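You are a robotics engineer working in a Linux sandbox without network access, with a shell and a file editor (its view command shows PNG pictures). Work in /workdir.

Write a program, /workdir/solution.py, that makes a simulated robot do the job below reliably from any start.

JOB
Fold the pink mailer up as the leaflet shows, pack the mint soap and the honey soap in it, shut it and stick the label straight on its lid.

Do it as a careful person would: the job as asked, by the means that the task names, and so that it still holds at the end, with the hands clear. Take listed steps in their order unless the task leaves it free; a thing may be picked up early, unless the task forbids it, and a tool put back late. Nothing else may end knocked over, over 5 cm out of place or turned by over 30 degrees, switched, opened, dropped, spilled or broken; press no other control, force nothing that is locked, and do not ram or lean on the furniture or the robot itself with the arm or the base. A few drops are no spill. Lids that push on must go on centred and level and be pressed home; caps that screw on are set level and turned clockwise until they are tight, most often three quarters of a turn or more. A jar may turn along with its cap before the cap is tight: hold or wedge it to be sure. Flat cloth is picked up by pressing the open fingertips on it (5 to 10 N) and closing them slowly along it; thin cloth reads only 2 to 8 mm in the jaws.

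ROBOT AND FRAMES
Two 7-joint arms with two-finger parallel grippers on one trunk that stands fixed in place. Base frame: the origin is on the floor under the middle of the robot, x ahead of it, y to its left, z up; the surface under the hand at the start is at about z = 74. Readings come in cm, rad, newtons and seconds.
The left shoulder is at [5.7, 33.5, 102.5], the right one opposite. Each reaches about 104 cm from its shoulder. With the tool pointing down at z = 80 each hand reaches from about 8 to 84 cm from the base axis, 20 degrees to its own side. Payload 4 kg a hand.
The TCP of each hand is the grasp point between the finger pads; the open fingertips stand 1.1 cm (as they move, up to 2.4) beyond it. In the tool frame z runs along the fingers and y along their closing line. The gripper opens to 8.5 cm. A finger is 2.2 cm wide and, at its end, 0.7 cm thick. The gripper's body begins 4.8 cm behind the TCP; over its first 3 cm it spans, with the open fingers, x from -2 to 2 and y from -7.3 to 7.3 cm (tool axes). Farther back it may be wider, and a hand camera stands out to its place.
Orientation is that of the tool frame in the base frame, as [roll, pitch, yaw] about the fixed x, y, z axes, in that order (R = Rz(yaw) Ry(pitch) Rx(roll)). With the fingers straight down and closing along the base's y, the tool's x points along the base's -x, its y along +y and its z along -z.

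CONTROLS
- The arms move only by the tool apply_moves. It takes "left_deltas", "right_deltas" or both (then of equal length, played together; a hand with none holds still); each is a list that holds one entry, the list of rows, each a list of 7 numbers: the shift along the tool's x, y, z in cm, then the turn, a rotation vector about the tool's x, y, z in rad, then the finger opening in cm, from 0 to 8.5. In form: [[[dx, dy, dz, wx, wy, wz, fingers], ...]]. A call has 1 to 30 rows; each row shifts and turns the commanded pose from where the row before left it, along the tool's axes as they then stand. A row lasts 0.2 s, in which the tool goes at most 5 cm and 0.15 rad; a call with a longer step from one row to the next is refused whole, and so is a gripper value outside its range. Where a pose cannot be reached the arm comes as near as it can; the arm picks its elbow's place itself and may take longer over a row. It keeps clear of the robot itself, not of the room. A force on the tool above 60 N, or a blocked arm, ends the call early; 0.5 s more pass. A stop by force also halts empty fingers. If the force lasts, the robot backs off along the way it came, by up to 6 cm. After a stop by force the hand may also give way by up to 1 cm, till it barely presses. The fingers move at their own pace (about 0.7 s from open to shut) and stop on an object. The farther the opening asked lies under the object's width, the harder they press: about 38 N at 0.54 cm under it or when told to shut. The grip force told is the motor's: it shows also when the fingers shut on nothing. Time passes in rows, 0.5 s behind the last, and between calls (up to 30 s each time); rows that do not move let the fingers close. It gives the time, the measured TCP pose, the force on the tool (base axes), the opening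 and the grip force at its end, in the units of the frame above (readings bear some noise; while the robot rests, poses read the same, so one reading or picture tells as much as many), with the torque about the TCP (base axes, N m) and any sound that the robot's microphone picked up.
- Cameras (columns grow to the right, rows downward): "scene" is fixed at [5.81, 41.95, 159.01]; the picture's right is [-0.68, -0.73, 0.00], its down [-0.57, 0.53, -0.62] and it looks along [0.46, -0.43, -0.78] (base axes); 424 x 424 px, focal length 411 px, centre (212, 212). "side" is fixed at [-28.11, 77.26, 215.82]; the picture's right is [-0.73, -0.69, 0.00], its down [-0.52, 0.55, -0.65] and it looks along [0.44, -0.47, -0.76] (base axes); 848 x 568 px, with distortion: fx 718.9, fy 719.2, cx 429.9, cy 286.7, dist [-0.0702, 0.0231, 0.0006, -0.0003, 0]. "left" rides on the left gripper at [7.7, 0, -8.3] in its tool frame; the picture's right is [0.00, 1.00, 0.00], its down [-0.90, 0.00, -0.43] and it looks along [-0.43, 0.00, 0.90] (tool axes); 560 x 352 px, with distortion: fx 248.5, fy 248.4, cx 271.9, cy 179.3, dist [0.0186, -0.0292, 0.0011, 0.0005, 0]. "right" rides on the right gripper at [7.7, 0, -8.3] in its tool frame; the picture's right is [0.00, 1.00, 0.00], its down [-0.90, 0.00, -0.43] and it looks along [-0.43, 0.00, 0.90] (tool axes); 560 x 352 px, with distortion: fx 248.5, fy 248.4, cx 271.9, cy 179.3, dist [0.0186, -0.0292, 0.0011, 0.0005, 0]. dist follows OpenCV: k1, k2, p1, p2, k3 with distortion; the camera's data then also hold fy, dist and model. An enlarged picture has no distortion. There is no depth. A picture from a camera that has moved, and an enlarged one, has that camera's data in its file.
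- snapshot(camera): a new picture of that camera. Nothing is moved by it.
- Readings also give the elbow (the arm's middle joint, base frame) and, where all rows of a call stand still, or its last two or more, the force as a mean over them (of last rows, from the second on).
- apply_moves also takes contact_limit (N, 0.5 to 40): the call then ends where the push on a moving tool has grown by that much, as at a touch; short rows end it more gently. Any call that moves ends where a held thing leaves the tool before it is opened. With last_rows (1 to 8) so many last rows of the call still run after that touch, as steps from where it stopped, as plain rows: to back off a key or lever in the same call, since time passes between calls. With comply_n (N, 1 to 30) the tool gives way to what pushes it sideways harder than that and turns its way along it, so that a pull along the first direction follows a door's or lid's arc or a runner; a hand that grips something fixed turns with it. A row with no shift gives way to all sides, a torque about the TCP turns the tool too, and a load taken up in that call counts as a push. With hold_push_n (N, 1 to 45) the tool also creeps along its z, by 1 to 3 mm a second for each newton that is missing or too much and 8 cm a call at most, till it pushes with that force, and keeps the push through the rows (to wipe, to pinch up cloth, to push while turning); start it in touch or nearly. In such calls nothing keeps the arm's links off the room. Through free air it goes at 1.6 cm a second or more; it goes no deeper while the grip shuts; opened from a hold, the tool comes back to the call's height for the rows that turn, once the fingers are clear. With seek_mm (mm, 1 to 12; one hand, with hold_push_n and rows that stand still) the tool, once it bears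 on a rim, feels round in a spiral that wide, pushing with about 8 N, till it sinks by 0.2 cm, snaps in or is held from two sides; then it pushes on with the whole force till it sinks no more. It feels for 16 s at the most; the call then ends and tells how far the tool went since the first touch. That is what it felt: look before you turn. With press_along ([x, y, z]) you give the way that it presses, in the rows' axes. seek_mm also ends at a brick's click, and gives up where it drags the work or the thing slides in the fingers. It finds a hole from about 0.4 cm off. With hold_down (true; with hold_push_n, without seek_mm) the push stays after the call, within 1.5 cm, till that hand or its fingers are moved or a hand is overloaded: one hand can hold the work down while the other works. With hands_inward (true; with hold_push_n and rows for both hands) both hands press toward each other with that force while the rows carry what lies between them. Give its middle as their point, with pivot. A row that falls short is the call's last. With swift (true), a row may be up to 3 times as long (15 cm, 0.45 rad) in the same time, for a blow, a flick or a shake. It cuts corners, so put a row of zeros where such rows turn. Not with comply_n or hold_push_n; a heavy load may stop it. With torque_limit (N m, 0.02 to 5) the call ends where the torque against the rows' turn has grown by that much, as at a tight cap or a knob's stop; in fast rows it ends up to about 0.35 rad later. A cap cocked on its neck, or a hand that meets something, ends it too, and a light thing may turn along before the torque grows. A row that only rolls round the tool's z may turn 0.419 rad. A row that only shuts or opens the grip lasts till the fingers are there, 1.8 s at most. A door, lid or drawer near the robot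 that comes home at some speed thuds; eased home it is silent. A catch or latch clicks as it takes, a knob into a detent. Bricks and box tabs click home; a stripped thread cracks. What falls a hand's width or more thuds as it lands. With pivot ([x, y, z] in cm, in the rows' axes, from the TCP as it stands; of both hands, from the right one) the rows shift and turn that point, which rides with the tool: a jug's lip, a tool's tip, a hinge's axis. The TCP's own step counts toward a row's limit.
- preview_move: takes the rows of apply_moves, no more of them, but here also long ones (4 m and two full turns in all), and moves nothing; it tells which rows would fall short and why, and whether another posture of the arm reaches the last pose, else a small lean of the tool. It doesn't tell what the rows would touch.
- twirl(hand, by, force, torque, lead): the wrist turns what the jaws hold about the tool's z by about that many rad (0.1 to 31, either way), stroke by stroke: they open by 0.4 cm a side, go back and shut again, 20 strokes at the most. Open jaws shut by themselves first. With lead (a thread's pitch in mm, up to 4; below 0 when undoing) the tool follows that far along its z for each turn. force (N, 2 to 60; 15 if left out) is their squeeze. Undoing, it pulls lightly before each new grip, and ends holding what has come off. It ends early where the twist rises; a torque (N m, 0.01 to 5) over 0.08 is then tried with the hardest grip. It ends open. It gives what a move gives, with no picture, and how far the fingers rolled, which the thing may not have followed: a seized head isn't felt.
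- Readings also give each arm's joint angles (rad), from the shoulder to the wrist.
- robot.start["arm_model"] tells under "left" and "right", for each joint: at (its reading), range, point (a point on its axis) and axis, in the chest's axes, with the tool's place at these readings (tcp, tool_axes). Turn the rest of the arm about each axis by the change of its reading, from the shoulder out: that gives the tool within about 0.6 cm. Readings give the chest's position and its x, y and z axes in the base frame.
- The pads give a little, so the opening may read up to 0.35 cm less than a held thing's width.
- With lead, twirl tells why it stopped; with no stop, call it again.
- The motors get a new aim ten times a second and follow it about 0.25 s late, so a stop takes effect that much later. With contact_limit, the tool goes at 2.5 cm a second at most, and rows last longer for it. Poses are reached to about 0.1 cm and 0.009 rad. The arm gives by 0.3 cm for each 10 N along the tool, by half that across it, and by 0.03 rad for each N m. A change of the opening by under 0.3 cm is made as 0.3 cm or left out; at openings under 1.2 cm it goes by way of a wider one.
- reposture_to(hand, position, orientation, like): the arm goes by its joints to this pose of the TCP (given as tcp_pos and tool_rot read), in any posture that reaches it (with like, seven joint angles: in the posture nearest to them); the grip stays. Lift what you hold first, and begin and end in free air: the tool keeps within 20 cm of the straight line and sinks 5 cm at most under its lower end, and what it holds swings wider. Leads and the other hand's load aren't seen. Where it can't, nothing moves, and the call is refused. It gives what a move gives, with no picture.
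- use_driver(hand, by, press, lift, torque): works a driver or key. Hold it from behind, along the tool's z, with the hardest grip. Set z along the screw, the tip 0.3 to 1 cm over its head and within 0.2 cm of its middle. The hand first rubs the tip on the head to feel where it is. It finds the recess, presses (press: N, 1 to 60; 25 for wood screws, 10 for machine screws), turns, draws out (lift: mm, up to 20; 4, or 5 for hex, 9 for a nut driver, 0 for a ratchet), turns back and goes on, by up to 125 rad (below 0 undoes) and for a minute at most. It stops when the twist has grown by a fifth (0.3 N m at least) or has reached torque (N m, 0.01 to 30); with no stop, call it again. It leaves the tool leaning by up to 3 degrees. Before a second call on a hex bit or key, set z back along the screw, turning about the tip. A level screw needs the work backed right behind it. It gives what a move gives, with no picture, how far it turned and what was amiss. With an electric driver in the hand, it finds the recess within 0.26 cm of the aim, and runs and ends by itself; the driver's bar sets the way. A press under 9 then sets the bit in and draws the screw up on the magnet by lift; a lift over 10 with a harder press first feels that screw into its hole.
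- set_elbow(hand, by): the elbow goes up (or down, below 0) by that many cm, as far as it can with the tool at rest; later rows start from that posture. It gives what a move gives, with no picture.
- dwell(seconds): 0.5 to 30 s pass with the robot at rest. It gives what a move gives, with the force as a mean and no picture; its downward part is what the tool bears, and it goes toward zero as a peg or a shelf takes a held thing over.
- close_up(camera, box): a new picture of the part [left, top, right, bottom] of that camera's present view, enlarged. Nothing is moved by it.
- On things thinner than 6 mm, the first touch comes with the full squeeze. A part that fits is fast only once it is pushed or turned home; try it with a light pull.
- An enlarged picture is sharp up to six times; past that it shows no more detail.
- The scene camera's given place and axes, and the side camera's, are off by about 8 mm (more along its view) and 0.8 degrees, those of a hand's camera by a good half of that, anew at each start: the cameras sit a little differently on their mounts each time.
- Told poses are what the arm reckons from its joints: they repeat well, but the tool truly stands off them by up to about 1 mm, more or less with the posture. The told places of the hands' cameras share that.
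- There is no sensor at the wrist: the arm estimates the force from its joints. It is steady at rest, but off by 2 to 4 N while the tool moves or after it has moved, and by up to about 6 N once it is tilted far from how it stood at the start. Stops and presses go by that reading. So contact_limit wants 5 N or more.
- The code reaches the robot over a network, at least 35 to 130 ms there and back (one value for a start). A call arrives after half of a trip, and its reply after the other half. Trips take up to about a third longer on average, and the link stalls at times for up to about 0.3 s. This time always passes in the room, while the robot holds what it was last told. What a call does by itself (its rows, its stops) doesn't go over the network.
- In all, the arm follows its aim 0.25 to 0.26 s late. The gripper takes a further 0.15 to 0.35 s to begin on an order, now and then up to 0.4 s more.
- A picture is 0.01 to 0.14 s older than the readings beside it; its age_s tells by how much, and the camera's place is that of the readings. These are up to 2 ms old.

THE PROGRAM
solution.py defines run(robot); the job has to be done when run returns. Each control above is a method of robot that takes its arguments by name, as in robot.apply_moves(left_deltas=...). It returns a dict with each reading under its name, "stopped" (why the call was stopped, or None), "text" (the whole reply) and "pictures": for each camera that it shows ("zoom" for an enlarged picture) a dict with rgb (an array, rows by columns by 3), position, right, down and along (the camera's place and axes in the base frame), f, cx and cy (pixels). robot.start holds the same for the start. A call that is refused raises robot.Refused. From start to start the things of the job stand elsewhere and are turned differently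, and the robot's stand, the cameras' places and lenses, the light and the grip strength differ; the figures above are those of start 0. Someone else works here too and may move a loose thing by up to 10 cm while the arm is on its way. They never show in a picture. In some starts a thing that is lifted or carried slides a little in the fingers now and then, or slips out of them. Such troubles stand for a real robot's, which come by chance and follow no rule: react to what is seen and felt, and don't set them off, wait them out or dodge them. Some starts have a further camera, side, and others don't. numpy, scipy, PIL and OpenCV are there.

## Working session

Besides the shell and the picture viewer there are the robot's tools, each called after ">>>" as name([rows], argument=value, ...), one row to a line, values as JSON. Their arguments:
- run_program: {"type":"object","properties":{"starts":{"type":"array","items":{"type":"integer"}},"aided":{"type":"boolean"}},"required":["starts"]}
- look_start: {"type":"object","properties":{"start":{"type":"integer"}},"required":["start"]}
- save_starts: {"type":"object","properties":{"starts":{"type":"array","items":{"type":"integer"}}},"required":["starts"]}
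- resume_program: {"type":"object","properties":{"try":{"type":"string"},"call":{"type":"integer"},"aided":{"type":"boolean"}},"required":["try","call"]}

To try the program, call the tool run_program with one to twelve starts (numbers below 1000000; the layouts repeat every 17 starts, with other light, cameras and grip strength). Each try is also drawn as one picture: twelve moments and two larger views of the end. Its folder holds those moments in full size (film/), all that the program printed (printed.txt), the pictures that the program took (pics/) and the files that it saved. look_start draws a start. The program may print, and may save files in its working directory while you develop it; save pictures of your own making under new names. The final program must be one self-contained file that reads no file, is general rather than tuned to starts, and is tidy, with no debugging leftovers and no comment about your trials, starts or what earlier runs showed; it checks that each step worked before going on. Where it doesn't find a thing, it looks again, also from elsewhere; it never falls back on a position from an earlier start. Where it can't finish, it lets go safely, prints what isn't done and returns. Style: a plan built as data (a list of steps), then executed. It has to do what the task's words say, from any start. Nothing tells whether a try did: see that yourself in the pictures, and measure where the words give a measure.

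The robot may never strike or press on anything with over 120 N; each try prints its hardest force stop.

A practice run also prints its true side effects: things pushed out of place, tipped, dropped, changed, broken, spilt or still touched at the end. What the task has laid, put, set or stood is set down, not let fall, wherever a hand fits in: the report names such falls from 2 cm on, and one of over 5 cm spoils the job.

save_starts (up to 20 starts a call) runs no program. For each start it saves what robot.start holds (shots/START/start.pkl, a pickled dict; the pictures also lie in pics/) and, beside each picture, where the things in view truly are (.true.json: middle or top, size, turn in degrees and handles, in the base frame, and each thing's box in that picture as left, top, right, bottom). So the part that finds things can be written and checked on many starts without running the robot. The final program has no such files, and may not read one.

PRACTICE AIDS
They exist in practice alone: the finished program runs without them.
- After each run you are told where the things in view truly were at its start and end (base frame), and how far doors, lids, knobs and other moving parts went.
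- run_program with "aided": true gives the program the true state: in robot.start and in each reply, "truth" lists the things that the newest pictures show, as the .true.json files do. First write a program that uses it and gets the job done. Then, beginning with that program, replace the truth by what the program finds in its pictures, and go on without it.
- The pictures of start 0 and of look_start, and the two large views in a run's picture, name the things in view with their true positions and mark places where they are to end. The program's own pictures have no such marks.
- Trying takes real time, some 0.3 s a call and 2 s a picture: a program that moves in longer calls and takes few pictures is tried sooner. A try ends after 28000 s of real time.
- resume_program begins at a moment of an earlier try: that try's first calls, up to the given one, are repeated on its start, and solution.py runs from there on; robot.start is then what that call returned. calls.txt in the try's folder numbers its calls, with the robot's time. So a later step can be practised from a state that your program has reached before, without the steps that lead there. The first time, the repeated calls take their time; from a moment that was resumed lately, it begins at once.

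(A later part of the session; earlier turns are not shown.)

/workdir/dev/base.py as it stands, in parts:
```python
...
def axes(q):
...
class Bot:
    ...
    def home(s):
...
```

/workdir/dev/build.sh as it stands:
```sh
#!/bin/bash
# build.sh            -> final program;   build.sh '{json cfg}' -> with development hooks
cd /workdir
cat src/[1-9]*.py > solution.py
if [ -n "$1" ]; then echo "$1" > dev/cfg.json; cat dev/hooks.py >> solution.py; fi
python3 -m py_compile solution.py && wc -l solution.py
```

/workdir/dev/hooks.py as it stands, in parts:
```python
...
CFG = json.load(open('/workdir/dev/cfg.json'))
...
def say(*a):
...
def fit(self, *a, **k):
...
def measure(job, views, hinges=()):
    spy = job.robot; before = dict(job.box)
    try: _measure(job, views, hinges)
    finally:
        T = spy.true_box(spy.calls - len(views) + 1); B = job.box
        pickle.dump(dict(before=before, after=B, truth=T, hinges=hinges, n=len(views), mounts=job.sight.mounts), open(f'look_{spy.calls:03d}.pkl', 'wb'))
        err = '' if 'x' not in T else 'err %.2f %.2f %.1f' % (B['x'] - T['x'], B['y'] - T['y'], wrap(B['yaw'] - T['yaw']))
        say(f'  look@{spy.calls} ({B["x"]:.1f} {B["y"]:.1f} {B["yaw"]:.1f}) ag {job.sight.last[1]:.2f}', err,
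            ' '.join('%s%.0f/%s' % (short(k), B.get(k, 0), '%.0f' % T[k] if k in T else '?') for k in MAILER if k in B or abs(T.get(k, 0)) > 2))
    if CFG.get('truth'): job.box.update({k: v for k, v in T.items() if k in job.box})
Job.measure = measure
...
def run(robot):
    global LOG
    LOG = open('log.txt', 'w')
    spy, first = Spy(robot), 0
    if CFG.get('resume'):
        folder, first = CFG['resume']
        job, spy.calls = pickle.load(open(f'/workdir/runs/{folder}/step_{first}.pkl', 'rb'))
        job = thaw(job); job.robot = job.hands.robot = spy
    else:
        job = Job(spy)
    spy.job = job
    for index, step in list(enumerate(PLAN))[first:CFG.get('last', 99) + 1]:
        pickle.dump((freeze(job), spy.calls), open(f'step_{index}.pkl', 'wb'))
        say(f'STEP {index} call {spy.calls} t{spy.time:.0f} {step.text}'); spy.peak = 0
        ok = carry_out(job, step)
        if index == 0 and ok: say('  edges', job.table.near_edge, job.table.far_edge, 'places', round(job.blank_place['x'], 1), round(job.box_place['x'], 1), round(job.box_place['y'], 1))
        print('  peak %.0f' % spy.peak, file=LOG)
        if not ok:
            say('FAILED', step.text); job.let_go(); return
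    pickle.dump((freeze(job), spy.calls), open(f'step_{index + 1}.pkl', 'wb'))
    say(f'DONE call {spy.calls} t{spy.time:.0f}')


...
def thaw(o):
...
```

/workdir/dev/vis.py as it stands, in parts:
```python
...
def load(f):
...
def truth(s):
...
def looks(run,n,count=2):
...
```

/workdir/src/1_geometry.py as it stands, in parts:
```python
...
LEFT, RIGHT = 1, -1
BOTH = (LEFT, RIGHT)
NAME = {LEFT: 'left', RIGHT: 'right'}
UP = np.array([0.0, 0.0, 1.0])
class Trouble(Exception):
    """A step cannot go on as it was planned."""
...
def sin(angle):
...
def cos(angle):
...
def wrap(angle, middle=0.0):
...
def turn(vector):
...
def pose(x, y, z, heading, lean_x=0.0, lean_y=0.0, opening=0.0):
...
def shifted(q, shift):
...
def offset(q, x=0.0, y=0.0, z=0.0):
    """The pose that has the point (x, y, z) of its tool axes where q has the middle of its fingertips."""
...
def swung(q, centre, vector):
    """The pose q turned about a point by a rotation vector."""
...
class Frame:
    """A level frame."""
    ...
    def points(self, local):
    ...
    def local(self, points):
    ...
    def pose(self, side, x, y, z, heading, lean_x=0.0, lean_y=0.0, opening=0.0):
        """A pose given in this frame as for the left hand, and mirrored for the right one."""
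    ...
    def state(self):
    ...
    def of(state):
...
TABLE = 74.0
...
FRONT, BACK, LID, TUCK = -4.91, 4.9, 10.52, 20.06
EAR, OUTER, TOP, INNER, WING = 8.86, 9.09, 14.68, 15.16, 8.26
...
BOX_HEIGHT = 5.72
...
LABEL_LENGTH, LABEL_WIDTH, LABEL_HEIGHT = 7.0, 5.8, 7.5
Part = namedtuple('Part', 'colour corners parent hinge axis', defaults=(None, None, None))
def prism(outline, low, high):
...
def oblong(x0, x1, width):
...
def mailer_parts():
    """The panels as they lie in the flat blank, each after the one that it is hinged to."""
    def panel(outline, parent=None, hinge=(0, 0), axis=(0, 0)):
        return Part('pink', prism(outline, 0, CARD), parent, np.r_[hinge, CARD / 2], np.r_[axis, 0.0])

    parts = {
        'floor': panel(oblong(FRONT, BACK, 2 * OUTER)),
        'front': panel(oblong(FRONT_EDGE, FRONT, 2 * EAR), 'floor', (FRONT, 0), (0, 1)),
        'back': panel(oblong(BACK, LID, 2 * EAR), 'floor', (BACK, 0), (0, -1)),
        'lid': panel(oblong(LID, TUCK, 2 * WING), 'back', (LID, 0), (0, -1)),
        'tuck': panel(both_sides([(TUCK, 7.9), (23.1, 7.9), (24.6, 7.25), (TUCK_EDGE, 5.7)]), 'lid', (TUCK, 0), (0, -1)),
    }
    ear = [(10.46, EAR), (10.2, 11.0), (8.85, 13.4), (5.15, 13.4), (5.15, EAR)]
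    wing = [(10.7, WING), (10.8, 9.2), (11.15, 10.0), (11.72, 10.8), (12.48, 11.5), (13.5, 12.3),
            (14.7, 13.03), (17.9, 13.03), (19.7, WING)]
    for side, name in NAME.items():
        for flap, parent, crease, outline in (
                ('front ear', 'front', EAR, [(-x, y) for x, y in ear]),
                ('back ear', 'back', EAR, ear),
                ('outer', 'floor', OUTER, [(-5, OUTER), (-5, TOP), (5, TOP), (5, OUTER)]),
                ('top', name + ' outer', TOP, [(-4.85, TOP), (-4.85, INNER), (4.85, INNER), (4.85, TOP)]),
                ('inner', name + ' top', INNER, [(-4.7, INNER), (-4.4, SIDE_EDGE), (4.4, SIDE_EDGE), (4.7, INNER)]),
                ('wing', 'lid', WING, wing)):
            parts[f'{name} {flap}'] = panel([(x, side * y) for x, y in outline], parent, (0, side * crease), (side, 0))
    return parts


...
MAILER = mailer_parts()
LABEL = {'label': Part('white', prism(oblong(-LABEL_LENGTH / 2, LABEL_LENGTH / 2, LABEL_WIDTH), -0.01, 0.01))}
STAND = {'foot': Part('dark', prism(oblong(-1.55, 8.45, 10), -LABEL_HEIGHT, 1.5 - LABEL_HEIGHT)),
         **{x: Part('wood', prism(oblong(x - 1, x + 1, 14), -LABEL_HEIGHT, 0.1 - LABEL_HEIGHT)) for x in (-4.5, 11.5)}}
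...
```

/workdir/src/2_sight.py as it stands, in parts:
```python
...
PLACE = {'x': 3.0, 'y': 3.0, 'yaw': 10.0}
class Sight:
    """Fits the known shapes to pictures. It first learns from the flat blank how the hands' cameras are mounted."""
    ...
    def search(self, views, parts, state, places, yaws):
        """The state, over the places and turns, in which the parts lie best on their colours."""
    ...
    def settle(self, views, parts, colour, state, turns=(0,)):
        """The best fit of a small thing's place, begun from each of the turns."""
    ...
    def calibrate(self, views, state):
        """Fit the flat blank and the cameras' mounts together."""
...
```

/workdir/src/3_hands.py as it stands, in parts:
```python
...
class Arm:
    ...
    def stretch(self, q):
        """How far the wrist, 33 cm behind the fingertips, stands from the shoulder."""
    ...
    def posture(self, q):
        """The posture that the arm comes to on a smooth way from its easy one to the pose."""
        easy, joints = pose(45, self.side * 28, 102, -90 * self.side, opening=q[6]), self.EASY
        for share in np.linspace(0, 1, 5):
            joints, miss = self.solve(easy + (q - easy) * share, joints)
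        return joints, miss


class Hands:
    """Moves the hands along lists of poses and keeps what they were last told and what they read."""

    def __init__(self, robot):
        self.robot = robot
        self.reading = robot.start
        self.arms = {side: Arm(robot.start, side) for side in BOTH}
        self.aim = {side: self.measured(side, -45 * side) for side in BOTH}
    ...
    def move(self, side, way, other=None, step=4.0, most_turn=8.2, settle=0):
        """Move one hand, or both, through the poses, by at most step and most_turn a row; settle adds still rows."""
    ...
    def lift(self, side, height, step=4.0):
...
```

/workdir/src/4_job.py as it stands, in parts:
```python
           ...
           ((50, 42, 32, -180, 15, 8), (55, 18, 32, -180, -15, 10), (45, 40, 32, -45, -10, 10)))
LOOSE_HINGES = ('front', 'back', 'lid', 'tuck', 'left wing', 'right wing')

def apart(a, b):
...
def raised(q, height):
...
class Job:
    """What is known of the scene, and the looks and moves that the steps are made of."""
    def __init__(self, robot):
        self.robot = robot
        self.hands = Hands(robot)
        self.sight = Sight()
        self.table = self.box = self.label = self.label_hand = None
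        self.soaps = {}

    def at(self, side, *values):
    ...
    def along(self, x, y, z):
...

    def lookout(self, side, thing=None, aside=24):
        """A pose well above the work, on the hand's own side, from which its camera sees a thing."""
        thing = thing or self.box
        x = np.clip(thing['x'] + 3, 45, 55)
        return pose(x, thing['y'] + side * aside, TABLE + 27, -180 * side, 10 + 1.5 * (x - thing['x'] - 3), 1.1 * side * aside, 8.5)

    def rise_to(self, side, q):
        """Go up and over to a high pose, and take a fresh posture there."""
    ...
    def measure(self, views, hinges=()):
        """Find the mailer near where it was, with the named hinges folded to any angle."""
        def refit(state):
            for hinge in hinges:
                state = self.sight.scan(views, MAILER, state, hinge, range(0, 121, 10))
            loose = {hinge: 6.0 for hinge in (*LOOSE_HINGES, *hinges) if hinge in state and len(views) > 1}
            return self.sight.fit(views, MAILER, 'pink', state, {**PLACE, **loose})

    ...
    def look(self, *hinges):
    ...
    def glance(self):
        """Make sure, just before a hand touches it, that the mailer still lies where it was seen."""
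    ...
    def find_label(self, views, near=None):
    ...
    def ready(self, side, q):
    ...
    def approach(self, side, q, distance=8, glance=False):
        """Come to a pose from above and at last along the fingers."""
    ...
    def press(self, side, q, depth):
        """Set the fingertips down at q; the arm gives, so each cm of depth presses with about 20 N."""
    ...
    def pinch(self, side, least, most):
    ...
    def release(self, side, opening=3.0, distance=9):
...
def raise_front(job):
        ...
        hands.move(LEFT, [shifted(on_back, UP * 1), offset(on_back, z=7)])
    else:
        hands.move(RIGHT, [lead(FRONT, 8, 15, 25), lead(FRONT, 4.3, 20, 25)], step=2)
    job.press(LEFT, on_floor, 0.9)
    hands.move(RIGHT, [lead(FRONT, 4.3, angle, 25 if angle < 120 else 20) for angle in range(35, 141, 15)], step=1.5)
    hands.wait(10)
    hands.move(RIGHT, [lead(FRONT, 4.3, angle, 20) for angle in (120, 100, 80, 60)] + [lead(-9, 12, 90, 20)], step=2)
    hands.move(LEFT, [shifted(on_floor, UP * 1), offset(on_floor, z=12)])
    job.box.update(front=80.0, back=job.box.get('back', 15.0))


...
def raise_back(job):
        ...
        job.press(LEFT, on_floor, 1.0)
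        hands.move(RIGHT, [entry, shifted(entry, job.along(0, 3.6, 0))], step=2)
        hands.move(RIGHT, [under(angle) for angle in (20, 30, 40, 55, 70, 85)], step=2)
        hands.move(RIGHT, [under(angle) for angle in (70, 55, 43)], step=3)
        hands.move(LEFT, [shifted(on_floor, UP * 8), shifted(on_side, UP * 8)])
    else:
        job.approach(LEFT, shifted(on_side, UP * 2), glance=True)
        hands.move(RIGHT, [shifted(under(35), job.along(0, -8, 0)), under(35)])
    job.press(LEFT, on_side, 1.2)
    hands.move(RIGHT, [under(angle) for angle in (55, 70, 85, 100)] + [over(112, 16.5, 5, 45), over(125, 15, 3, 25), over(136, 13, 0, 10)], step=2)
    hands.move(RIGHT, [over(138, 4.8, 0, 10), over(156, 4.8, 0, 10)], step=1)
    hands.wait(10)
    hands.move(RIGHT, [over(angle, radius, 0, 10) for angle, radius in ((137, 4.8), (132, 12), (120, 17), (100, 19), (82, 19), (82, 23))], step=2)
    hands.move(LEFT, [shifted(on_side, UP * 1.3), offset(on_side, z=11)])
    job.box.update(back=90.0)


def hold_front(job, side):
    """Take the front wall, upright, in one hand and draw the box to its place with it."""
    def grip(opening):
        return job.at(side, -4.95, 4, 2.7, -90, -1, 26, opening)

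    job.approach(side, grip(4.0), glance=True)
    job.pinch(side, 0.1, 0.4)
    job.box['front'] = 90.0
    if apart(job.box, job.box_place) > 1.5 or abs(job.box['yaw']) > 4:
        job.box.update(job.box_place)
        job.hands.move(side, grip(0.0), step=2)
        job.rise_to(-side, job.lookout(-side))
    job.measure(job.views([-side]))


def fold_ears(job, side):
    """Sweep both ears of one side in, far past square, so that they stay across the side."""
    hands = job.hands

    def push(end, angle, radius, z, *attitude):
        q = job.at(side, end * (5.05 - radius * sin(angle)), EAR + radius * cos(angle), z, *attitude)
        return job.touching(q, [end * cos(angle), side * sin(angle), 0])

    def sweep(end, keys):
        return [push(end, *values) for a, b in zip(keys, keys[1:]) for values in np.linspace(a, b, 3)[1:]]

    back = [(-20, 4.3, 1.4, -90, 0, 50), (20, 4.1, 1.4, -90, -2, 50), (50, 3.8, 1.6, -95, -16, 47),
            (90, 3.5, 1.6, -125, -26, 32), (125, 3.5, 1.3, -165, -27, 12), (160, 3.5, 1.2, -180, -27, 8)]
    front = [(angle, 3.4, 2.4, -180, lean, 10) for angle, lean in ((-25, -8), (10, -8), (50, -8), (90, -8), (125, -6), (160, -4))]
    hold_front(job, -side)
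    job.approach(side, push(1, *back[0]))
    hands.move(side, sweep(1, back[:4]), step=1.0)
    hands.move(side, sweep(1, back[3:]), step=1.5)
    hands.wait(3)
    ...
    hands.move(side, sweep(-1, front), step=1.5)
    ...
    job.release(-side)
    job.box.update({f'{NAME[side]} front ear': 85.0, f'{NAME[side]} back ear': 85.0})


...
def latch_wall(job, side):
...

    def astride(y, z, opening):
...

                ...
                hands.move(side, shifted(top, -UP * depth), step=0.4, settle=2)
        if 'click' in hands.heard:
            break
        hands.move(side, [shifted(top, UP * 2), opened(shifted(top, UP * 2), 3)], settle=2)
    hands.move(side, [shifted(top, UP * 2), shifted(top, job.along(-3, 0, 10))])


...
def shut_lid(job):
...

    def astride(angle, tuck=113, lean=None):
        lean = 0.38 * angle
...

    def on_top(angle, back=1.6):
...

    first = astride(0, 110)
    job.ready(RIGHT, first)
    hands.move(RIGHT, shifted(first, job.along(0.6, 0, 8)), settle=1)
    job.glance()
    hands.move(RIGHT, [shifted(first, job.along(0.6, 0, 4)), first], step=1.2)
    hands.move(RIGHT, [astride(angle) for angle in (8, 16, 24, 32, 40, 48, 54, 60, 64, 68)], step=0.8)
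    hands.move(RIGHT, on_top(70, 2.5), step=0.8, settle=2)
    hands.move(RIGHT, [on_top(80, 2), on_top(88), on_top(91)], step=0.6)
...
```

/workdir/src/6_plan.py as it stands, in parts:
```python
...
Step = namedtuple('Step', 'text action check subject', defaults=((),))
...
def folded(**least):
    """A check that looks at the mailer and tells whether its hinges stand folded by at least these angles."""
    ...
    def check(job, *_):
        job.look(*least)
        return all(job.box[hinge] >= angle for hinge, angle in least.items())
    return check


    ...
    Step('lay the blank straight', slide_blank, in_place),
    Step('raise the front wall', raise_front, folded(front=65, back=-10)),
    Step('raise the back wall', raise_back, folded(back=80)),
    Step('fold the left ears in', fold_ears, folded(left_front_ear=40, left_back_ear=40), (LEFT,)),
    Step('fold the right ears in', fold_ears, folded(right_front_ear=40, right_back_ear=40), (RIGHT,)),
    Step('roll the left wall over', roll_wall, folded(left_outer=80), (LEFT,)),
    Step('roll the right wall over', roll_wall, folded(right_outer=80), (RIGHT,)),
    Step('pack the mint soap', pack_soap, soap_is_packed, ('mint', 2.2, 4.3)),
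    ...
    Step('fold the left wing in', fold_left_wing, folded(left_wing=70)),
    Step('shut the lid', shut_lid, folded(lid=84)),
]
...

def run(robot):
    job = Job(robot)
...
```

View /workdir/pics/m.png

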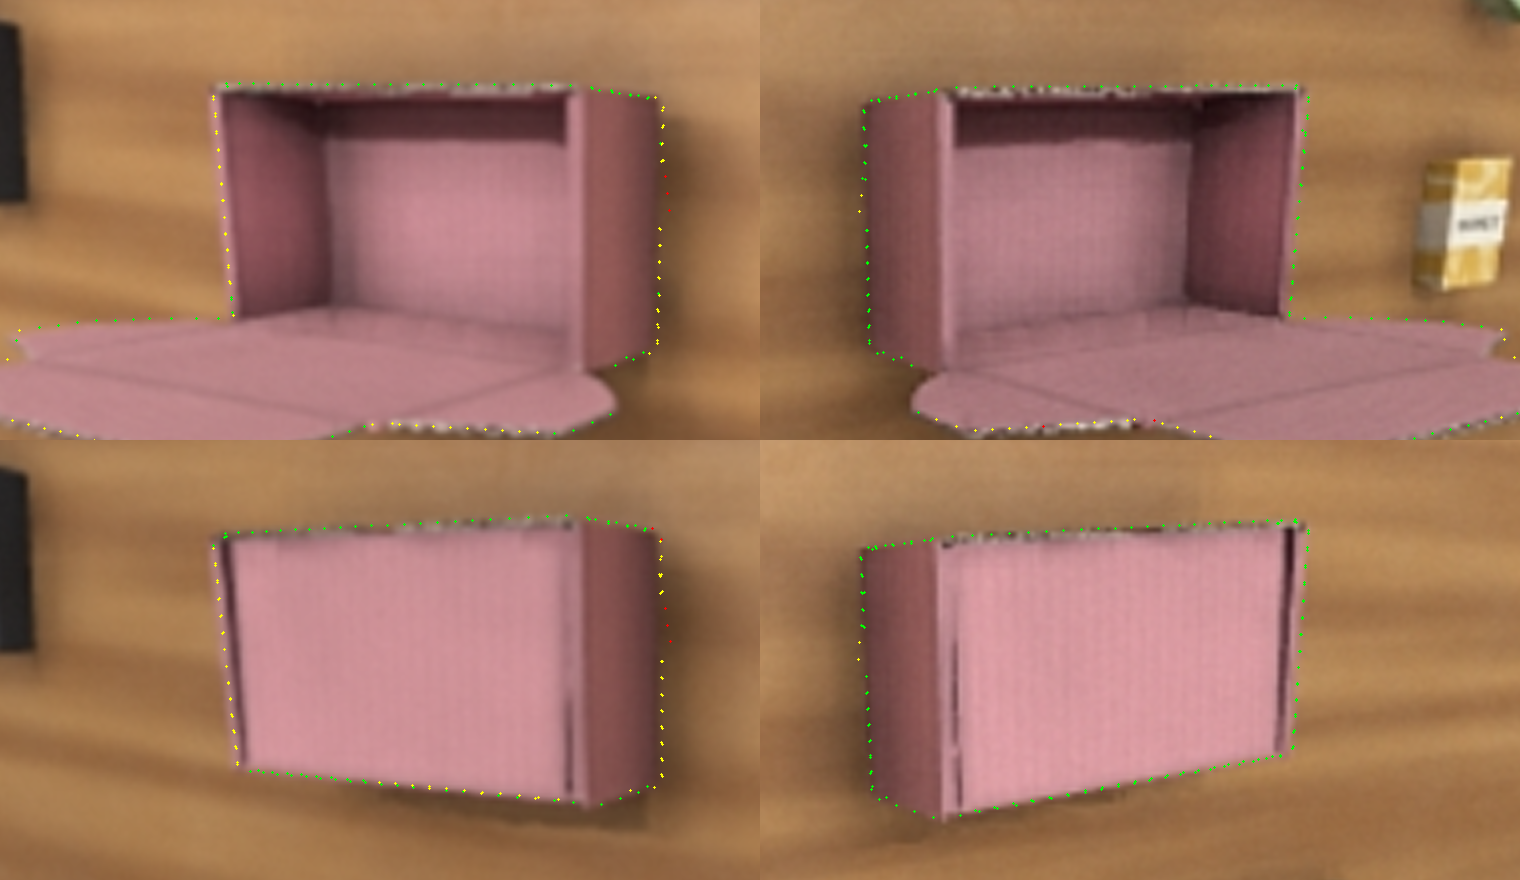

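```bash
cd /workdir && cat > dev/t7.py <<'E'
exec(open('/workdir/dev/vis.py').read())
import pickle
for run,extra in (('049_start2',(30,37)),('049_start1',(46,53))):
    s=int(run.split('start')[-1]); t=truth(s)['pink mailer']
    V0=looks(run,11,6)
    for name,V,sp in (('survey',V0,.5),('+look',V0+looks(run,extra[0]),.5),('+look+low',V0+looks(run,extra[0])+looks(run,extra[1]),.5)):
        S=Sight(); st,ag=S.calibrate(V,dict(x=t['centre'][0],y=t['centre'][1],z=74,yaw=t['yaw']+90))
        print(run,name,np.array(list(S.mounts.values())))
        out=[]
        for f in sorted(glob.glob(f'/workdir/runs/{run}/look_*.pkl'))[1::3]:
            D=pickle.load(open(f,'rb')); n=int(f[-7:-4]); T=D['truth']
            if T.get('tilt',0)>2 or D['n']<2: continue
            g={**D['after'],**T}
            if n>350: g.update(lid=91,tuck=88)
            L=looks(run,n,2)
            r=[S.fit(W,MAILER,'pink',g,{**PLACE,'back':5})[0] for W in (L,L[:1],L[1:])]
            out.append(' '.join('%.2f,%.2f,%.1f'%(q['x']-T['x'],q['y']-T['y'],wrap(q['yaw']-T['yaw'])) for q in r))
        print('    '+' | '.join(out))
E
python3 dev/t7.py
```

```text
049_start2 survey [ 0.31 -0.17  0.38  0.33 -0.44  0.4   0.62 -0.1  -0.04  0.16  0.06  0.32 -0.43  0.14]
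    -0.02,-0.15,-0.3 -0.01,-0.26,-0.3 -0.01,0.02,-0.2 | -0.04,-0.13,0.0 0.01,-0.21,0.2 -0.07,-0.06,0.1 | 0.05,-0.11,0.3 0.08,-0.24,0.4 0.04,0.00,0.1 | -0.05,-0.15,0.2 0.00,-0.31,0.3 -0.05,-0.03,0.1
049_start2 +look [ 0.39 -0.18  0.32  0.31 -0.5   0.35  0.66 -0.2  -0.04  0.17  0.04  0.41 -0.48  0.06]
    -0.02,-0.16,-0.2 -0.02,-0.23,-0.3 -0.01,-0.04,-0.1 | -0.04,-0.14,0.1 0.00,-0.19,0.2 -0.08,-0.12,0.2 | 0.04,-0.12,0.3 0.08,-0.22,0.5 0.02,-0.05,0.3 | -0.06,-0.17,0.3 -0.00,-0.30,0.4 -0.07,-0.09,0.2
049_start2 +look+low [ 0.38 -0.15  0.3   0.34 -0.48  0.39  0.66 -0.27 -0.17  0.07 -0.11  0.49 -0.45  0.13]
    -0.03,-0.14,-0.3 -0.02,-0.22,-0.3 -0.04,-0.05,-0.2 | -0.07,-0.13,0.0 -0.00,-0.18,0.2 -0.11,-0.11,0.1 | 0.02,-0.10,0.2 0.07,-0.22,0.4 -0.01,-0.04,0.1 | -0.08,-0.15,0.2 -0.01,-0.29,0.3 -0.11,-0.07,0.1
049_start1 survey [ 0.15  0.31  0.09  0.09  0.09 -0.6   0.7  -0.34  0.2  -0.05  0.16  0.05 -0.16  0.33]
    -0.03,-0.01,-0.1 -0.07,-0.03,-0.2 -0.00,0.02,-0.0
049_start1 +look [ 0.21  0.17  0.11 -0.06  0.04 -0.62  0.63 -0.38  0.12 -0.06  0.07  0.09 -0.15  0.28]
    -0.04,-0.01,-0.1 -0.08,-0.01,-0.1 -0.02,0.02,-0.0
049_start1 +look+low [ 0.3   0.13  0.27 -0.1  -0.05 -0.55  0.37 -0.26  0.09 -0.29  0.01 -0.02 -0.04  0.51]
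    -0.05,0.05,-0.2 -0.08,0.03,-0.2 -0.02,0.07,-0.2
```

```bash
cd /workdir && cat > src/5_label.py <<'E'


# ---------------------------------------------------------------- the label

def label_place(job):
    """Where the leaflet shows the label: straight, and right of the lid's middle."""
    return Frame(*Frame.of(job.box).points([0, -2.2, BOX_HEIGHT]), job.box['yaw'])


def label_grip(frame, side, slant, x=-2.3, z=0.3, opening=2.2):
    """The hand lies nearly level and comes at a slant to a corner of the label's free end."""
    return frame.pose(side, x, 1.3, z, -90 - slant, -78 * cos(slant), 78 * sin(slant), opening)


def label_landing(frame, side, slant, height, opening=0.0):
    """The pose that holds the label's end at a height, sloping down to where its far edge is to lie."""
    q = label_grip(frame, side, slant, LABEL_LENGTH / 2 - math.sqrt(5.75 ** 2 - min(height, 3.8) ** 2), height, opening)
    return swung(q, q[:3], frame.axes[:, 1] * 28)


def choose_label_hand(job):
    """The hand and the slant with which both the stand and the lid are most easily reached."""
    def ease(choice):
        grip = label_grip(Frame.of(job.label), *choice)
        poses = (grip, raised(offset(grip, z=6), 22), label_landing(label_place(job), *choice, 2.1))
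        return min(8, *map(job.hands.arms[choice[0]].ease, poses)) - 0.1 * abs(choice[1] - 60)
    return max(((side, slant) for side in BOTH for slant in (45, 52, 60, 68, 75)), key=ease)


def watch_label(job, side):
    job.rise_to(side, job.lookout(side, job.label, 14 if side == RIGHT else 26, 45))
    return job.views([side])


def take_label(job):
    hands = job.hands
    label = job.find_label(watch_label(job, RIGHT), job.label)
    if not label:
        raise Trouble('the label is not on its stand')
    job.label = label
    side, job.slant = choose_label_hand(job)
    grip = label_grip(Frame.of(label), side, job.slant)
    job.rise_to(-side, job.lookout(-side, label, 14 if side == LEFT else 26, 45))
    job.rise_to(side, raised(offset(grip, z=6), 22))
    hands.move(side, offset(grip, z=6))
    seen, agreement = job.sight.settle(job.views([-side]), LABEL, 'white', label)
    if agreement < 0.3 or apart(seen, label) > 0.6:
        raise Trouble('the label has moved')
    hands.move(side, grip, step=1)
    hands.grip(side, 1.3, settle=0)
    hands.grip(side, 0)
    job.label_hand = side
    hands.lift(side, 6, step=1)
    over = label_grip(label_place(job), side, job.slant, z=9, opening=0.0)
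    hands.move(side, [np.r_[hands.aim[side][:2], over[2:3], hands.aim[side][3:]], over], step=3, most_turn=5)


def label_is_taken(job):
    if job.label_hand and job.find_label(watch_label(job, -job.label_hand), job.label):
        job.label_hand = None
    return bool(job.label_hand)


def see_far_edge(job, side):
    """Where the label's landed far edge lies on the lid: how far off its place along X and Y, and how far turned."""
    views = job.views([side])
    box, _ = job.sight.fit(views, MAILER, 'pink', job.box, PLACE)
    if apart(box, job.box) > 0.6:
        raise Trouble('the mailer has moved')
    job.box = box
    place = label_place(job)
    guess = dict(Frame(*place.points([LABEL_LENGTH / 2, 0, 0]), place.yaw).state(), end=15.0)
    guess = job.sight.search(views, LABEL_END, guess, [place.points([x, y, 0])[:2] for x in np.arange(2, 5, 0.4) for y in np.arange(-2, 2.1, 0.4)], [place.yaw])
    edge, agreement = job.sight.fit(views, LABEL_END, 'white', guess, {**PLACE, 'end': 5.0}, (16, 12, 8, 5, 3, 3))
    if agreement < 0.3:
        raise Trouble('the label is not to be seen on the lid')
    x, y, _ = place.local(Frame.of(edge).origin)
    return x - LABEL_LENGTH / 2, y, wrap(edge['yaw'] - place.yaw)


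def lay_label(job):
    """Land the label's far edge, set it right by sight, pin it with the other hand and let the rest down."""
    hands, side = job.hands, job.label_hand
    if not side:
        return
    job.rise_to(-side, job.lookout(-side))
    job.measure(job.views([-side]))
    aim = label_place(job)

    def landing(*heights, opening=0.0):
        return [label_landing(aim, side, job.slant, height, opening) for height in heights]

    def pin():
        return label_place(job).pose(-side, 2.6, 0.4, 0, -180, 0, 10)

    hands.move(side, landing(8, 4.8), step=2, most_turn=5)
    hands.move(-side, [raised(shifted(pin(), job.along(2, 0, 0)), 24), shifted(pin(), job.along(2, 0, 11))])
    for last in (False, False, False, True):
        hands.move(side, landing(3.8, 3.3, 2.8, 2.1), step=0.5, settle=1)
        x, y, yaw = see_far_edge(job, -side)
        if last or (math.hypot(x, y) < 0.25 and abs(yaw) < 1.2):
            break
        hands.move(side, landing(2.8, 3.3, 3.8, 4.8), step=0.7)
        edge = aim.points([LABEL_LENGTH / 2, 0, 0]) - job.along(x, y, 0)
        aim = Frame(*(edge - turn(UP * (aim.yaw - yaw))[:, 0] * LABEL_LENGTH / 2), aim.yaw - yaw)
        hands.move(side, landing(4.8), step=1, most_turn=3)
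    job.press(-side, pin(), 0.4)
    hands.grip(side, 1.3)
    job.label_hand = None
    hands.move(side, offset(hands.aim[side], z=5), step=0.7)
    hands.move(side, raised(offset(hands.aim[side], z=4), 23))
    hands.lift(-side, 3)


def label_lies_right(job):
    if job.label_hand:
        return False
    job.look()
    place = label_place(job).state()
    label, agreement = job.sight.settle(job.views(), LABEL, 'white', place)
    job.label = label
    return agreement > 0.5 and apart(label, place) < 1.5 and abs(wrap(label['yaw'] - place['yaw'])) < 8


def press_label(job):
    """Dab the label down all over, from its far edge to its near one; this also presses the lid home."""
    frame = Frame.of(job.label)
    dabs = [frame.pose(RIGHT, x, 0, 0, -180, 0, 0, opening) for opening in (0.0, 3.6) for x in (2.5, 0.8, -0.8, -2.5)]
    job.approach(RIGHT, shifted(dabs[0], UP * 1.5), glance=True)
    for dab in dabs:
        if job.hands.aim[RIGHT][6] != dab[6]:
            job.hands.grip(RIGHT, dab[6], settle=3)
        job.hands.move(RIGHT, [shifted(dab, UP * height) for height in (1.5, 0.3, -0.5, -0.5, -0.5, -0.5, 1.5)], step=0.7)
E
python3 - <<'E'
p='/workdir/src/1_geometry.py'; s=open(p).read()
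s=s.replace("'floor': panel(oblong(FRONT, BACK, 2 * OUTER)),","'floor': panel(oblong(FRONT, BACK, 2 * OUTER), None, (BACK, 0), (0, 1)),")
s=s.replace('''"""The panels as they lie in the flat blank, each after the one that it is hinged to."""
    def panel(outline, parent=None, hinge=(0, 0), axis=(0, 0)):''','''"""The panels as they lie in the flat blank, each after the one that it is hinged to; the floor can tip off the table."""
    def panel(outline, parent, hinge, axis):''')
s=s.replace("STAND = {","LABEL_END = {'end': Part('white', prism(oblong(-2, 0, LABEL_WIDTH), -0.01, 0.01), None, np.zeros(3), np.array([0, 1.0, 0]))}\nSTAND = {")
open(p,'w').write(s)
p='/workdir/src/3_hands.py'; s=open(p).read()
s=s.replace('''        return joints, miss

''','''        return joints, miss

    def ease(self, q):
        """About how many cm the pose keeps from the limits of reach and joints, and the wrist from the robot's mast."""
        joints, miss = self.posture(q)
        slack = np.minimum(joints - self.limits[:, 0], self.limits[:, 1] - joints).min()
        mast = np.hypot(*(offset(q, z=33)[:2] - [-6, 0]))
        return min(self.stretch(q) - 26, 71 - self.stretch(q), 25 * slack, mast - 16) - 3 * miss

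''',1)
open(p,'w').write(s)
p='/workdir/src/4_job.py'; s=open(p).read()
def rep(a,b):
    global s
    assert s.count(a)==1,(s.count(a),a)
    s=s.replace(a,b)
rep("LOOSE_HINGES = ('front',","LOOSE_HINGES = ('floor', 'front',")
rep("self.table = self.box = self.label = self.label_hand = None\n        self.soaps = {}","self.table = self.box = self.blank_place = self.box_place = None\n        self.label = self.label_hand = self.slant = None\n        self.soaps = {}\n        self.latched = set()")
rep("thing=None, aside=24):","thing=None, aside=24, farthest=55):")
rep("45, 55)","45, farthest)")
rep(" if hinge in state and len(views) > 1}"," if hinge in state}")
rep("job.box.update(front=80.0, back=job.box.get('back', 15.0))","job.box.update(floor=12.0, front=83.0, back=12.0)")
rep("job.press(LEFT, on_side, 1.2)","job.press(LEFT, on_side, 0.9)")
rep("job.box.update(back=90.0)","job.box.update(floor=0.0, back=90.0)")
a=s.index("def hold_front("); b=s.index("def fold_ears(")
s=s[:a]+'''def front_grip(job, side, opening):
    return job.at(side, -4.95, 4, 2.7, -90, -1, 26, opening)


def grip_front(job, side):
    job.approach(side, front_grip(job, side, 4.0), glance=True)
    job.pinch(side, 0.1, 0.4)


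def box_in_place(job):
    return apart(job.box, job.box_place) < 2.5 and abs(job.box['yaw']) < 6


def draw_box(job):
    """Draw the box by its front wall to where the hands have most room round it, unless it stands there."""
    job.box.pop('floor', None)
    if not box_in_place(job):
        side = LEFT if job.box['yaw'] > 30 else RIGHT
        grip_front(job, side)
        job.box.update(job.box_place)
        job.hands.move(side, front_grip(job, side, 0.0), step=2)
        job.release(side)
        job.look()


def hold_front(job, side):
    draw_box(job)
    grip_front(job, side)


'''+s[b:]
rep("job.box.update({f'{NAME[side]} front ear': 85.0, f'{NAME[side]} back ear': 85.0})","job.box.update({f'{NAME[side]} {end} ear': 90.0 for end in ('front', 'back')})")
rep("""        if 'click' in hands.heard:
            break
""","""        if 'click' in hands.heard:
            job.latched.add(side)
            break
""")
rep("""    first = astride(0, 110)
    job.ready(RIGHT, first)
    hands.move(RIGHT, shifted(first, job.along(0.6, 0, 8)), settle=1)
    job.glance()
    hands.move(RIGHT, [shifted(first, job.along(0.6, 0, 4)), first], step=1.2)
    hands.move(RIGHT, [astride(angle) for angle in (8, 16, 24, 32, 40, 48, 54, 60, 64, 68)], step=0.8)
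""","""    if job.box.get('lid', 0) < 60:
        draw_box(job)
        first = astride(0, 110)
        job.ready(RIGHT, first)
        hands.move(RIGHT, shifted(first, job.along(0.6, 0, 8)), settle=1)
        job.glance()
        hands.move(RIGHT, [shifted(first, job.along(0.6, 0, 4)), first], step=1.2)
        hands.move(RIGHT, [astride(angle) for angle in (8, 16, 24, 32, 40, 48, 54, 60, 64, 68)], step=0.8)
    else:
        job.approach(RIGHT, on_top(55, 2.5), glance=True)
""")
rep("def astride(angle, tuck=113, lean=None):","def astride(angle, tuck=113):")
open(p,'w').write(s)
p='/workdir/src/6_plan.py'; s=open(p).read()
rep("""        return all(job.box[hinge] >= angle for hinge, angle in least.items())
    return check
""","""        if any(job.box[hinge] < angle for hinge, angle in least.items()):
            return False
        job.box.update({hinge: 90.0 for hinge in least if hinge not in LOOSE_HINGES})
        return True
    return check


def wall_is_latched(job, side):
    return folded(**{NAME[side] + '_outer': 78})(job) and side in job.latched
""")
rep("folded(front=65, back=-10)","folded(floor=-10, front=65)")
rep("folded(back=80)),","folded(back=80)),\n    Step('draw the box to its place', draw_box, box_in_place),")
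rep("folded(left_outer=80)","wall_is_latched"); rep("folded(right_outer=80)","wall_is_latched")
rep("folded(lid=84)),","""folded(lid=78, tuck=75)),
    Step('take the label', take_label, label_is_taken),
    Step('lay the label straight on the lid', lay_label, label_lies_right),
    Step('press the label on', press_label, label_lies_right),""")
open(p,'w').write(s)
p='/workdir/dev/hooks.py'; s=open(p).read()
rep("def run(robot):","""_edge, _lies, _choose = see_far_edge, label_lies_right, choose_label_hand
def true_label(job):
    t = job.robot.T.get('label'); b = job.robot.T.get('pink mailer')
    if not t or not b: return ''
    F = Frame(*b['centre'][:2], 74, b['yaw'] + 90)
    return 'true label %s yaw %.1f tilt %s' % (F.local(np.array(t['centre'])), wrap(t['yaw'] + 90 - F.yaw), t['tilt'])
def see_far_edge(job, side):
    out = _edge(job, side); say('  edge@%d %.2f %.2f %.1f ag %.2f end %.0f' % (job.robot.calls, *out, job.sight.last[1], job.sight.last[0]['end']), true_label(job)); return out
def label_lies_right(job):
    out = _lies(job)
    if not job.label_hand: say('  label', Frame.of(job.box).local(Frame.of(job.label).origin), 'yaw %.1f ag %.2f' % (wrap(job.label['yaw'] - job.box['yaw']), job.sight.last[1]), true_label(job))
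    return out
def choose_label_hand(job):
    out = _choose(job); say('  hand', out); return out
PLAN = [s._replace(check=label_lies_right) if s.check is _lies else s for s in PLAN]


def run(robot):""")
rep("job, spy.calls = pickle.load(open(f'/workdir/runs/{folder}/step_{first}.pkl', 'rb'))\n        job = thaw(job);","job, spy.calls = pickle.load(open(f'/workdir/runs/{folder}/step_{first}.pkl', 'rb'))\n        first = CFG.get('first', first)\n        job = thaw(job); vars(job).setdefault('latched', set());")
rep("if CFG.get('truth')","if CFG.get('truth')")
open(p,'w').write(s)
E
dev/build.sh '{"resume":["049_start2",16],"first":17}'
cat > dev/t8.py <<'E'
exec(open('/workdir/dev/vis.py').read())
import pickle
class R: start=pickle.load(open('/workdir/shots/8/start.pkl','rb'))
E=[30,30,20,20,30,40,25,20,30,21,30,19,30,25,25,25,19]
for s in range(17):
    t=truth(s)['label']; job=Job(R); job.label=dict(x=t['centre'][0],y=t['centre'][1],z=81.5,yaw=t['yaw']+90)
    job.box=dict(x=max(E[s]+10,48)-.5,y=max(Frame.of(job.label).points([3.45,0,0])[1]+36,-3),z=74,yaw=2)
    c=choose_label_hand(job); grip=label_grip(Frame.of(job.label),*c)
    print(s,[round(v) for v in job.label.values()],round(job.box['y']),c,[round(job.hands.arms[c[0]].ease(q),1) for q in (grip,raised(offset(grip,z=6),22),label_landing(label_place(job),*c,2.1))],
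       'watch',[round(job.hands.arms[h].ease(job.lookout(h,job.label,14 if h==RIGHT else 26,45))) for h in BOTH])
E
python3 dev/t8.py
```

```text
1534 solution.py
0 [60, -36, 82, -17] -1 (1, 60) [np.float64(12.5), np.float64(18.6), np.float64(3.0)] watch [20, -1]
1 [59, -26, 82, 14] 11 (1, 60) [np.float64(18.9), np.float64(12.1), np.float64(2.6)] watch [16, -4]
2 [40, -31, 82, -8] 5 (1, 68) [np.float64(14.3), np.float64(7.5), np.float64(6.1)] watch [14, -3]
3 [31, -18, 82, -34] 16 (1, 60) [np.float64(7.3), np.float64(2.0), np.float64(3.9)] watch [10, 2]
4 [42, -29, 82, 22] 8 (1, 68) [np.float64(7.7), np.float64(2.9), np.float64(6.3)] watch [15, -3]
5 [53, -28, 82, 30] 9 (1, 60) [np.float64(10.8), np.float64(9.2), np.float64(4.3)] watch [17, -3]
6 [58, -24, 82, 25] 14 (1, 60) [np.float64(15.7), np.float64(12.0), np.float64(3.3)] watch [12, -6]
7 [44, -42, 82, -26] -3 (1, 68) [np.float64(10.5), np.float64(8.4), np.float64(6.8)] watch [10, -7]
8 [51, -25, 82, -8] 11 (1, 60) [np.float64(15.3), np.float64(8.9), np.float64(2.6)] watch [12, -3]
9 [41, -41, 82, 18] -3 (1, 75) [np.float64(13.8), np.float64(8.9), np.float64(10.1)] watch [10, -7]
10 [51, -43, 82, -28] -3 (1, 60) [np.float64(9.9), np.float64(10.9), np.float64(3.6)] watch [14, -6]
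11 [30, -29, 82, 20] 8 (-1, 60) [np.float64(-0.9), np.float64(0.2), np.float64(6.0)] watch [9, -1]
12 [59, -35, 82, -2] 1 (1, 68) [np.float64(16.1), np.float64(20.4), np.float64(6.2)] watch [20, -1]
13 [42, -32, 82, 11] 5 (1, 68) [np.float64(12.0), np.float64(7.9), np.float64(6.1)] watch [14, -3]
14 [39, -33, 82, -32] 2 (1, 60) [np.float64(15.5), np.float64(9.2), np.float64(2.6)] watch [13, -3]
15 [36, -31, 82, -10] 4 (1, 68) [np.float64(13.0), np.float64(5.8), np.float64(6.1)] watch [11, -3]
16 [43, -36, 82, 15] 1 (1, 68) [np.float64(12.7), np.float64(8.0), np.float64(6.2)] watch [13, -4]
```

```bash
cd /workdir && cat >> dev/t8.py <<'E'
    if s in (0,7,11):
        print(job.hands.arms[1].limits.T) if s==0 else 0
        for h,q in ((RIGHT,job.lookout(RIGHT,job.label,14,45)),(RIGHT,job.lookout(RIGHT)),(LEFT,job.lookout(LEFT)),(c[0],label_landing(label_place(job),*c,2.1)),(c[0],grip)):
            a=job.hands.arms[h]; print('    ',h,q,*a.posture(q),a.stretch(q))
E
python3 dev/t8.py | grep -v watch
```

```text
[[-3.05 -2.2  -3.05  0.03 -3.05 -2.04 -3.05]
 [ 3.05  2.2   3.05  2.53  3.05  2.04  3.05]]
     -1 [ 45.   -49.9  101.   180.   -17.15 -15.4    8.5 ] [-1.57  0.83 -1.64  1.72  0.59  1.19  3.02] 0.6424000183528559 48.14232607349428
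     -1 [ 50.5  -24.91 101.   180.    10.   -26.4    8.5 ] [-0.55  0.62 -0.76  1.37 -0.07  1.41  3.02] 0.09122062771223323 57.352863560111
     1 [  50.5    23.09  101.   -180.     10.     26.4     8.5 ] [-0.52  0.62 -0.76  1.38 -0.07  1.39  3.  ] 8.272999492489952e-14 57.06670748966895
     1 [  45.68   -1.87   81.82 -129.95  -26.19   60.14    0.  ] [-0.34  1.23 -0.81  2.35  0.5  -0.76  1.99] 7.64340111329705e-14 29.048998812780415
     1 [  58.28  -33.98   81.8  -167.    -17.55   76.      2.2 ] [ 0.19  1.58 -1.08  1.28  1.07 -0.28  1.9 ] 3.691860039695048e-11 58.47543670728244
     -1 [ 45.  -56.1 101.  180.    7.6 -15.4   8.5] [-1.18  0.95 -1.43  1.18  0.67  1.82  3.02] 2.6501623893143127 61.241084597029996
     -1 [ 50.5 -27.  101.  180.   10.  -26.4   8.5] [-0.61  0.65 -0.81  1.36 -0.03  1.44  3.02] 0.3008738560740229 57.60870257560881
     1 [  50.5   21.   101.  -180.    10.    26.4    8.5] [-0.48  0.62 -0.77  1.38 -0.07  1.37  2.95] 8.446994556785901e-14 56.917977754838134
     1 [  45.68   -3.96   81.82 -136.25  -19.05   66.49    0.  ] [-0.46  1.4  -0.98  2.23  0.56 -0.48  2.12] 8.735904149406228e-14 32.82877484352577
     1 [  42.1   -39.92   81.8  -184.      5.44   77.81    2.2 ] [ 0.26  1.78 -1.4   1.34  0.68  0.01  2.63] 3.01494948748656e-14 57.095375915268185
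     -1 [ 45.   -42.9  101.   180.    28.45 -15.4    8.5 ] [-0.7   0.83 -0.88  1.1   0.3   1.93  3.02] 0.7050771890265037 63.04449658922338
     -1 [ 50.5  -15.72 101.   180.    10.   -26.4    8.5 ] [-0.4   0.63 -0.81  1.38 -0.05  1.32  2.84] 3.049819641803329e-14 57.129434362734045
     1 [  50.5    32.28  101.   -180.     10.     26.4     8.5 ] [-0.74  0.71 -0.93  1.31  0.08  1.5   3.02] 0.6813074952830969 58.60668107355862
     -1 [ 45.77   4.72  81.82 133.95 -21.93 -61.82   0.  ] [-0.32  1.24 -0.86  2.27  0.51 -0.65  1.99] 7.695711856357624e-14 31.996168953323668
     -1 [ 27.98 -30.91  81.8  170.   -13.54 -76.82   2.2 ] [-1.92  1.95 -1.36  2.1   0.66  1.19  3.02] 0.5334399910321828 36.13889194543579
```

```bash
cd /workdir && cat > dev/ed.py <<'E'
class Ed:
    def __init__(s,name):
        import glob
        s.p=name if '/' in name else glob.glob(f'/workdir/src/{name}*.py')[0]; s.s=open(s.p).read()
    def __call__(s,a,b):
        assert s.s.count(a)==1,(s.s.count(a),a)
        s.s=s.s.replace(a,b); open(s.p,'w').write(s.s); return s
    def cut(s,a,b,new):
        i=s.s.index(a); j=s.s.index(b,i) if b else len(s.s)
        s.s=s.s[:i]+new+s.s[j:]; open(s.p,'w').write(s.s); return s
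E
python3 - <<'E'
import sys; sys.path.insert(0,'/workdir/dev')
from ed import Ed
e=Ed('4')
e.cut("        x = np.clip(thing['x'] + 3","    def rise_to",'''        x, y = np.clip(thing['x'] + 3, 45, farthest), thing['y'] + side * aside
        heading = -162 + 1.5 * max(side * y - 28, 0)
        return pose(x, y, TABLE + 27, side * heading, 10 + 1.5 * (x - thing['x'] - 3), side * (1.1 * aside + 0.2 * (heading + 180)), 8.5)

''')
e("    return max(grips, key=lambda q: -abs(job.hands.arms[LEFT].stretch(q) - 40) - max(abs(q[3] + 45) - 165, 0))",
  "    return max(grips, key=lambda q: min(job.hands.arms[LEFT].ease(q), 6) - q[4] / 16)")
e("'z': TABLE, 'yaw': 0.0}\n    take_soap","'z': TABLE, 'yaw': 30.0}\n    take_soap")
Ed('3')("mast - 16","mast - 12")
e=Ed('5'); e("x=-2.3","x=-2.45"); e("5.75 ** 2","5.9 ** 2")
E
python3 dev/t8.py | grep watch | sed 's/np.float64//g'; dev/build.sh '{"resume":["049_start2",16],"first":17}'
```

```text
0 [60, -36, 82, -17] -1 (1, 60) [(12.7), (18.8), (2.9)] watch [19, -3]
1 [59, -26, 82, 14] 11 (1, 68) [(18.9), (12.1), (3.5)] watch [15, -9]
2 [40, -31, 82, -8] 5 (1, 68) [(14.2), (7.4), (5.9)] watch [15, 10]
3 [31, -18, 82, -34] 16 (1, 60) [(7.1), (1.8), (3.8)] watch [13, 7]
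4 [42, -29, 82, 22] 8 (1, 68) [(11.5), (6.8), (6.2)] watch [17, 8]
5 [53, -28, 82, 30] 9 (1, 60) [(10.8), (13.0), (4.2)] watch [20, 1]
6 [58, -24, 82, 25] 14 (1, 60) [(15.6), (11.9), (3.1)] watch [15, -8]
7 [44, -42, 82, -26] -3 (1, 68) [(10.6), (8.5), (6.7)] watch [12, 7]
8 [51, -25, 82, -8] 11 (1, 68) [(17.3), (12.0), (3.5)] watch [18, 2]
9 [41, -41, 82, 18] -3 (1, 75) [(17.7), (12.8), (10.0)] watch [11, 6]
10 [51, -43, 82, -28] -3 (1, 60) [(10.2), (11.1), (3.5)] watch [15, 8]
11 [30, -29, 82, 20] 8 (-1, 60) [(-0.9), (0.2), (5.8)] watch [10, 3]
12 [59, -35, 82, -2] 1 (1, 68) [(16.2), (20.3), (6.1)] watch [19, -3]
13 [42, -32, 82, 11] 5 (1, 68) [(14.9), (7.9), (6.0)] watch [16, 9]
14 [39, -33, 82, -32] 2 (1, 60) [(15.6), (9.3), (2.4)] watch [14, 8]
15 [36, -31, 82, -10] 4 (1, 68) [(12.9), (5.7), (5.9)] watch [13, 7]
16 [43, -36, 82, 15] 1 (1, 68) [(16.5), (11.9), (6.1)] watch [15, 9]
1535 solution.py
```

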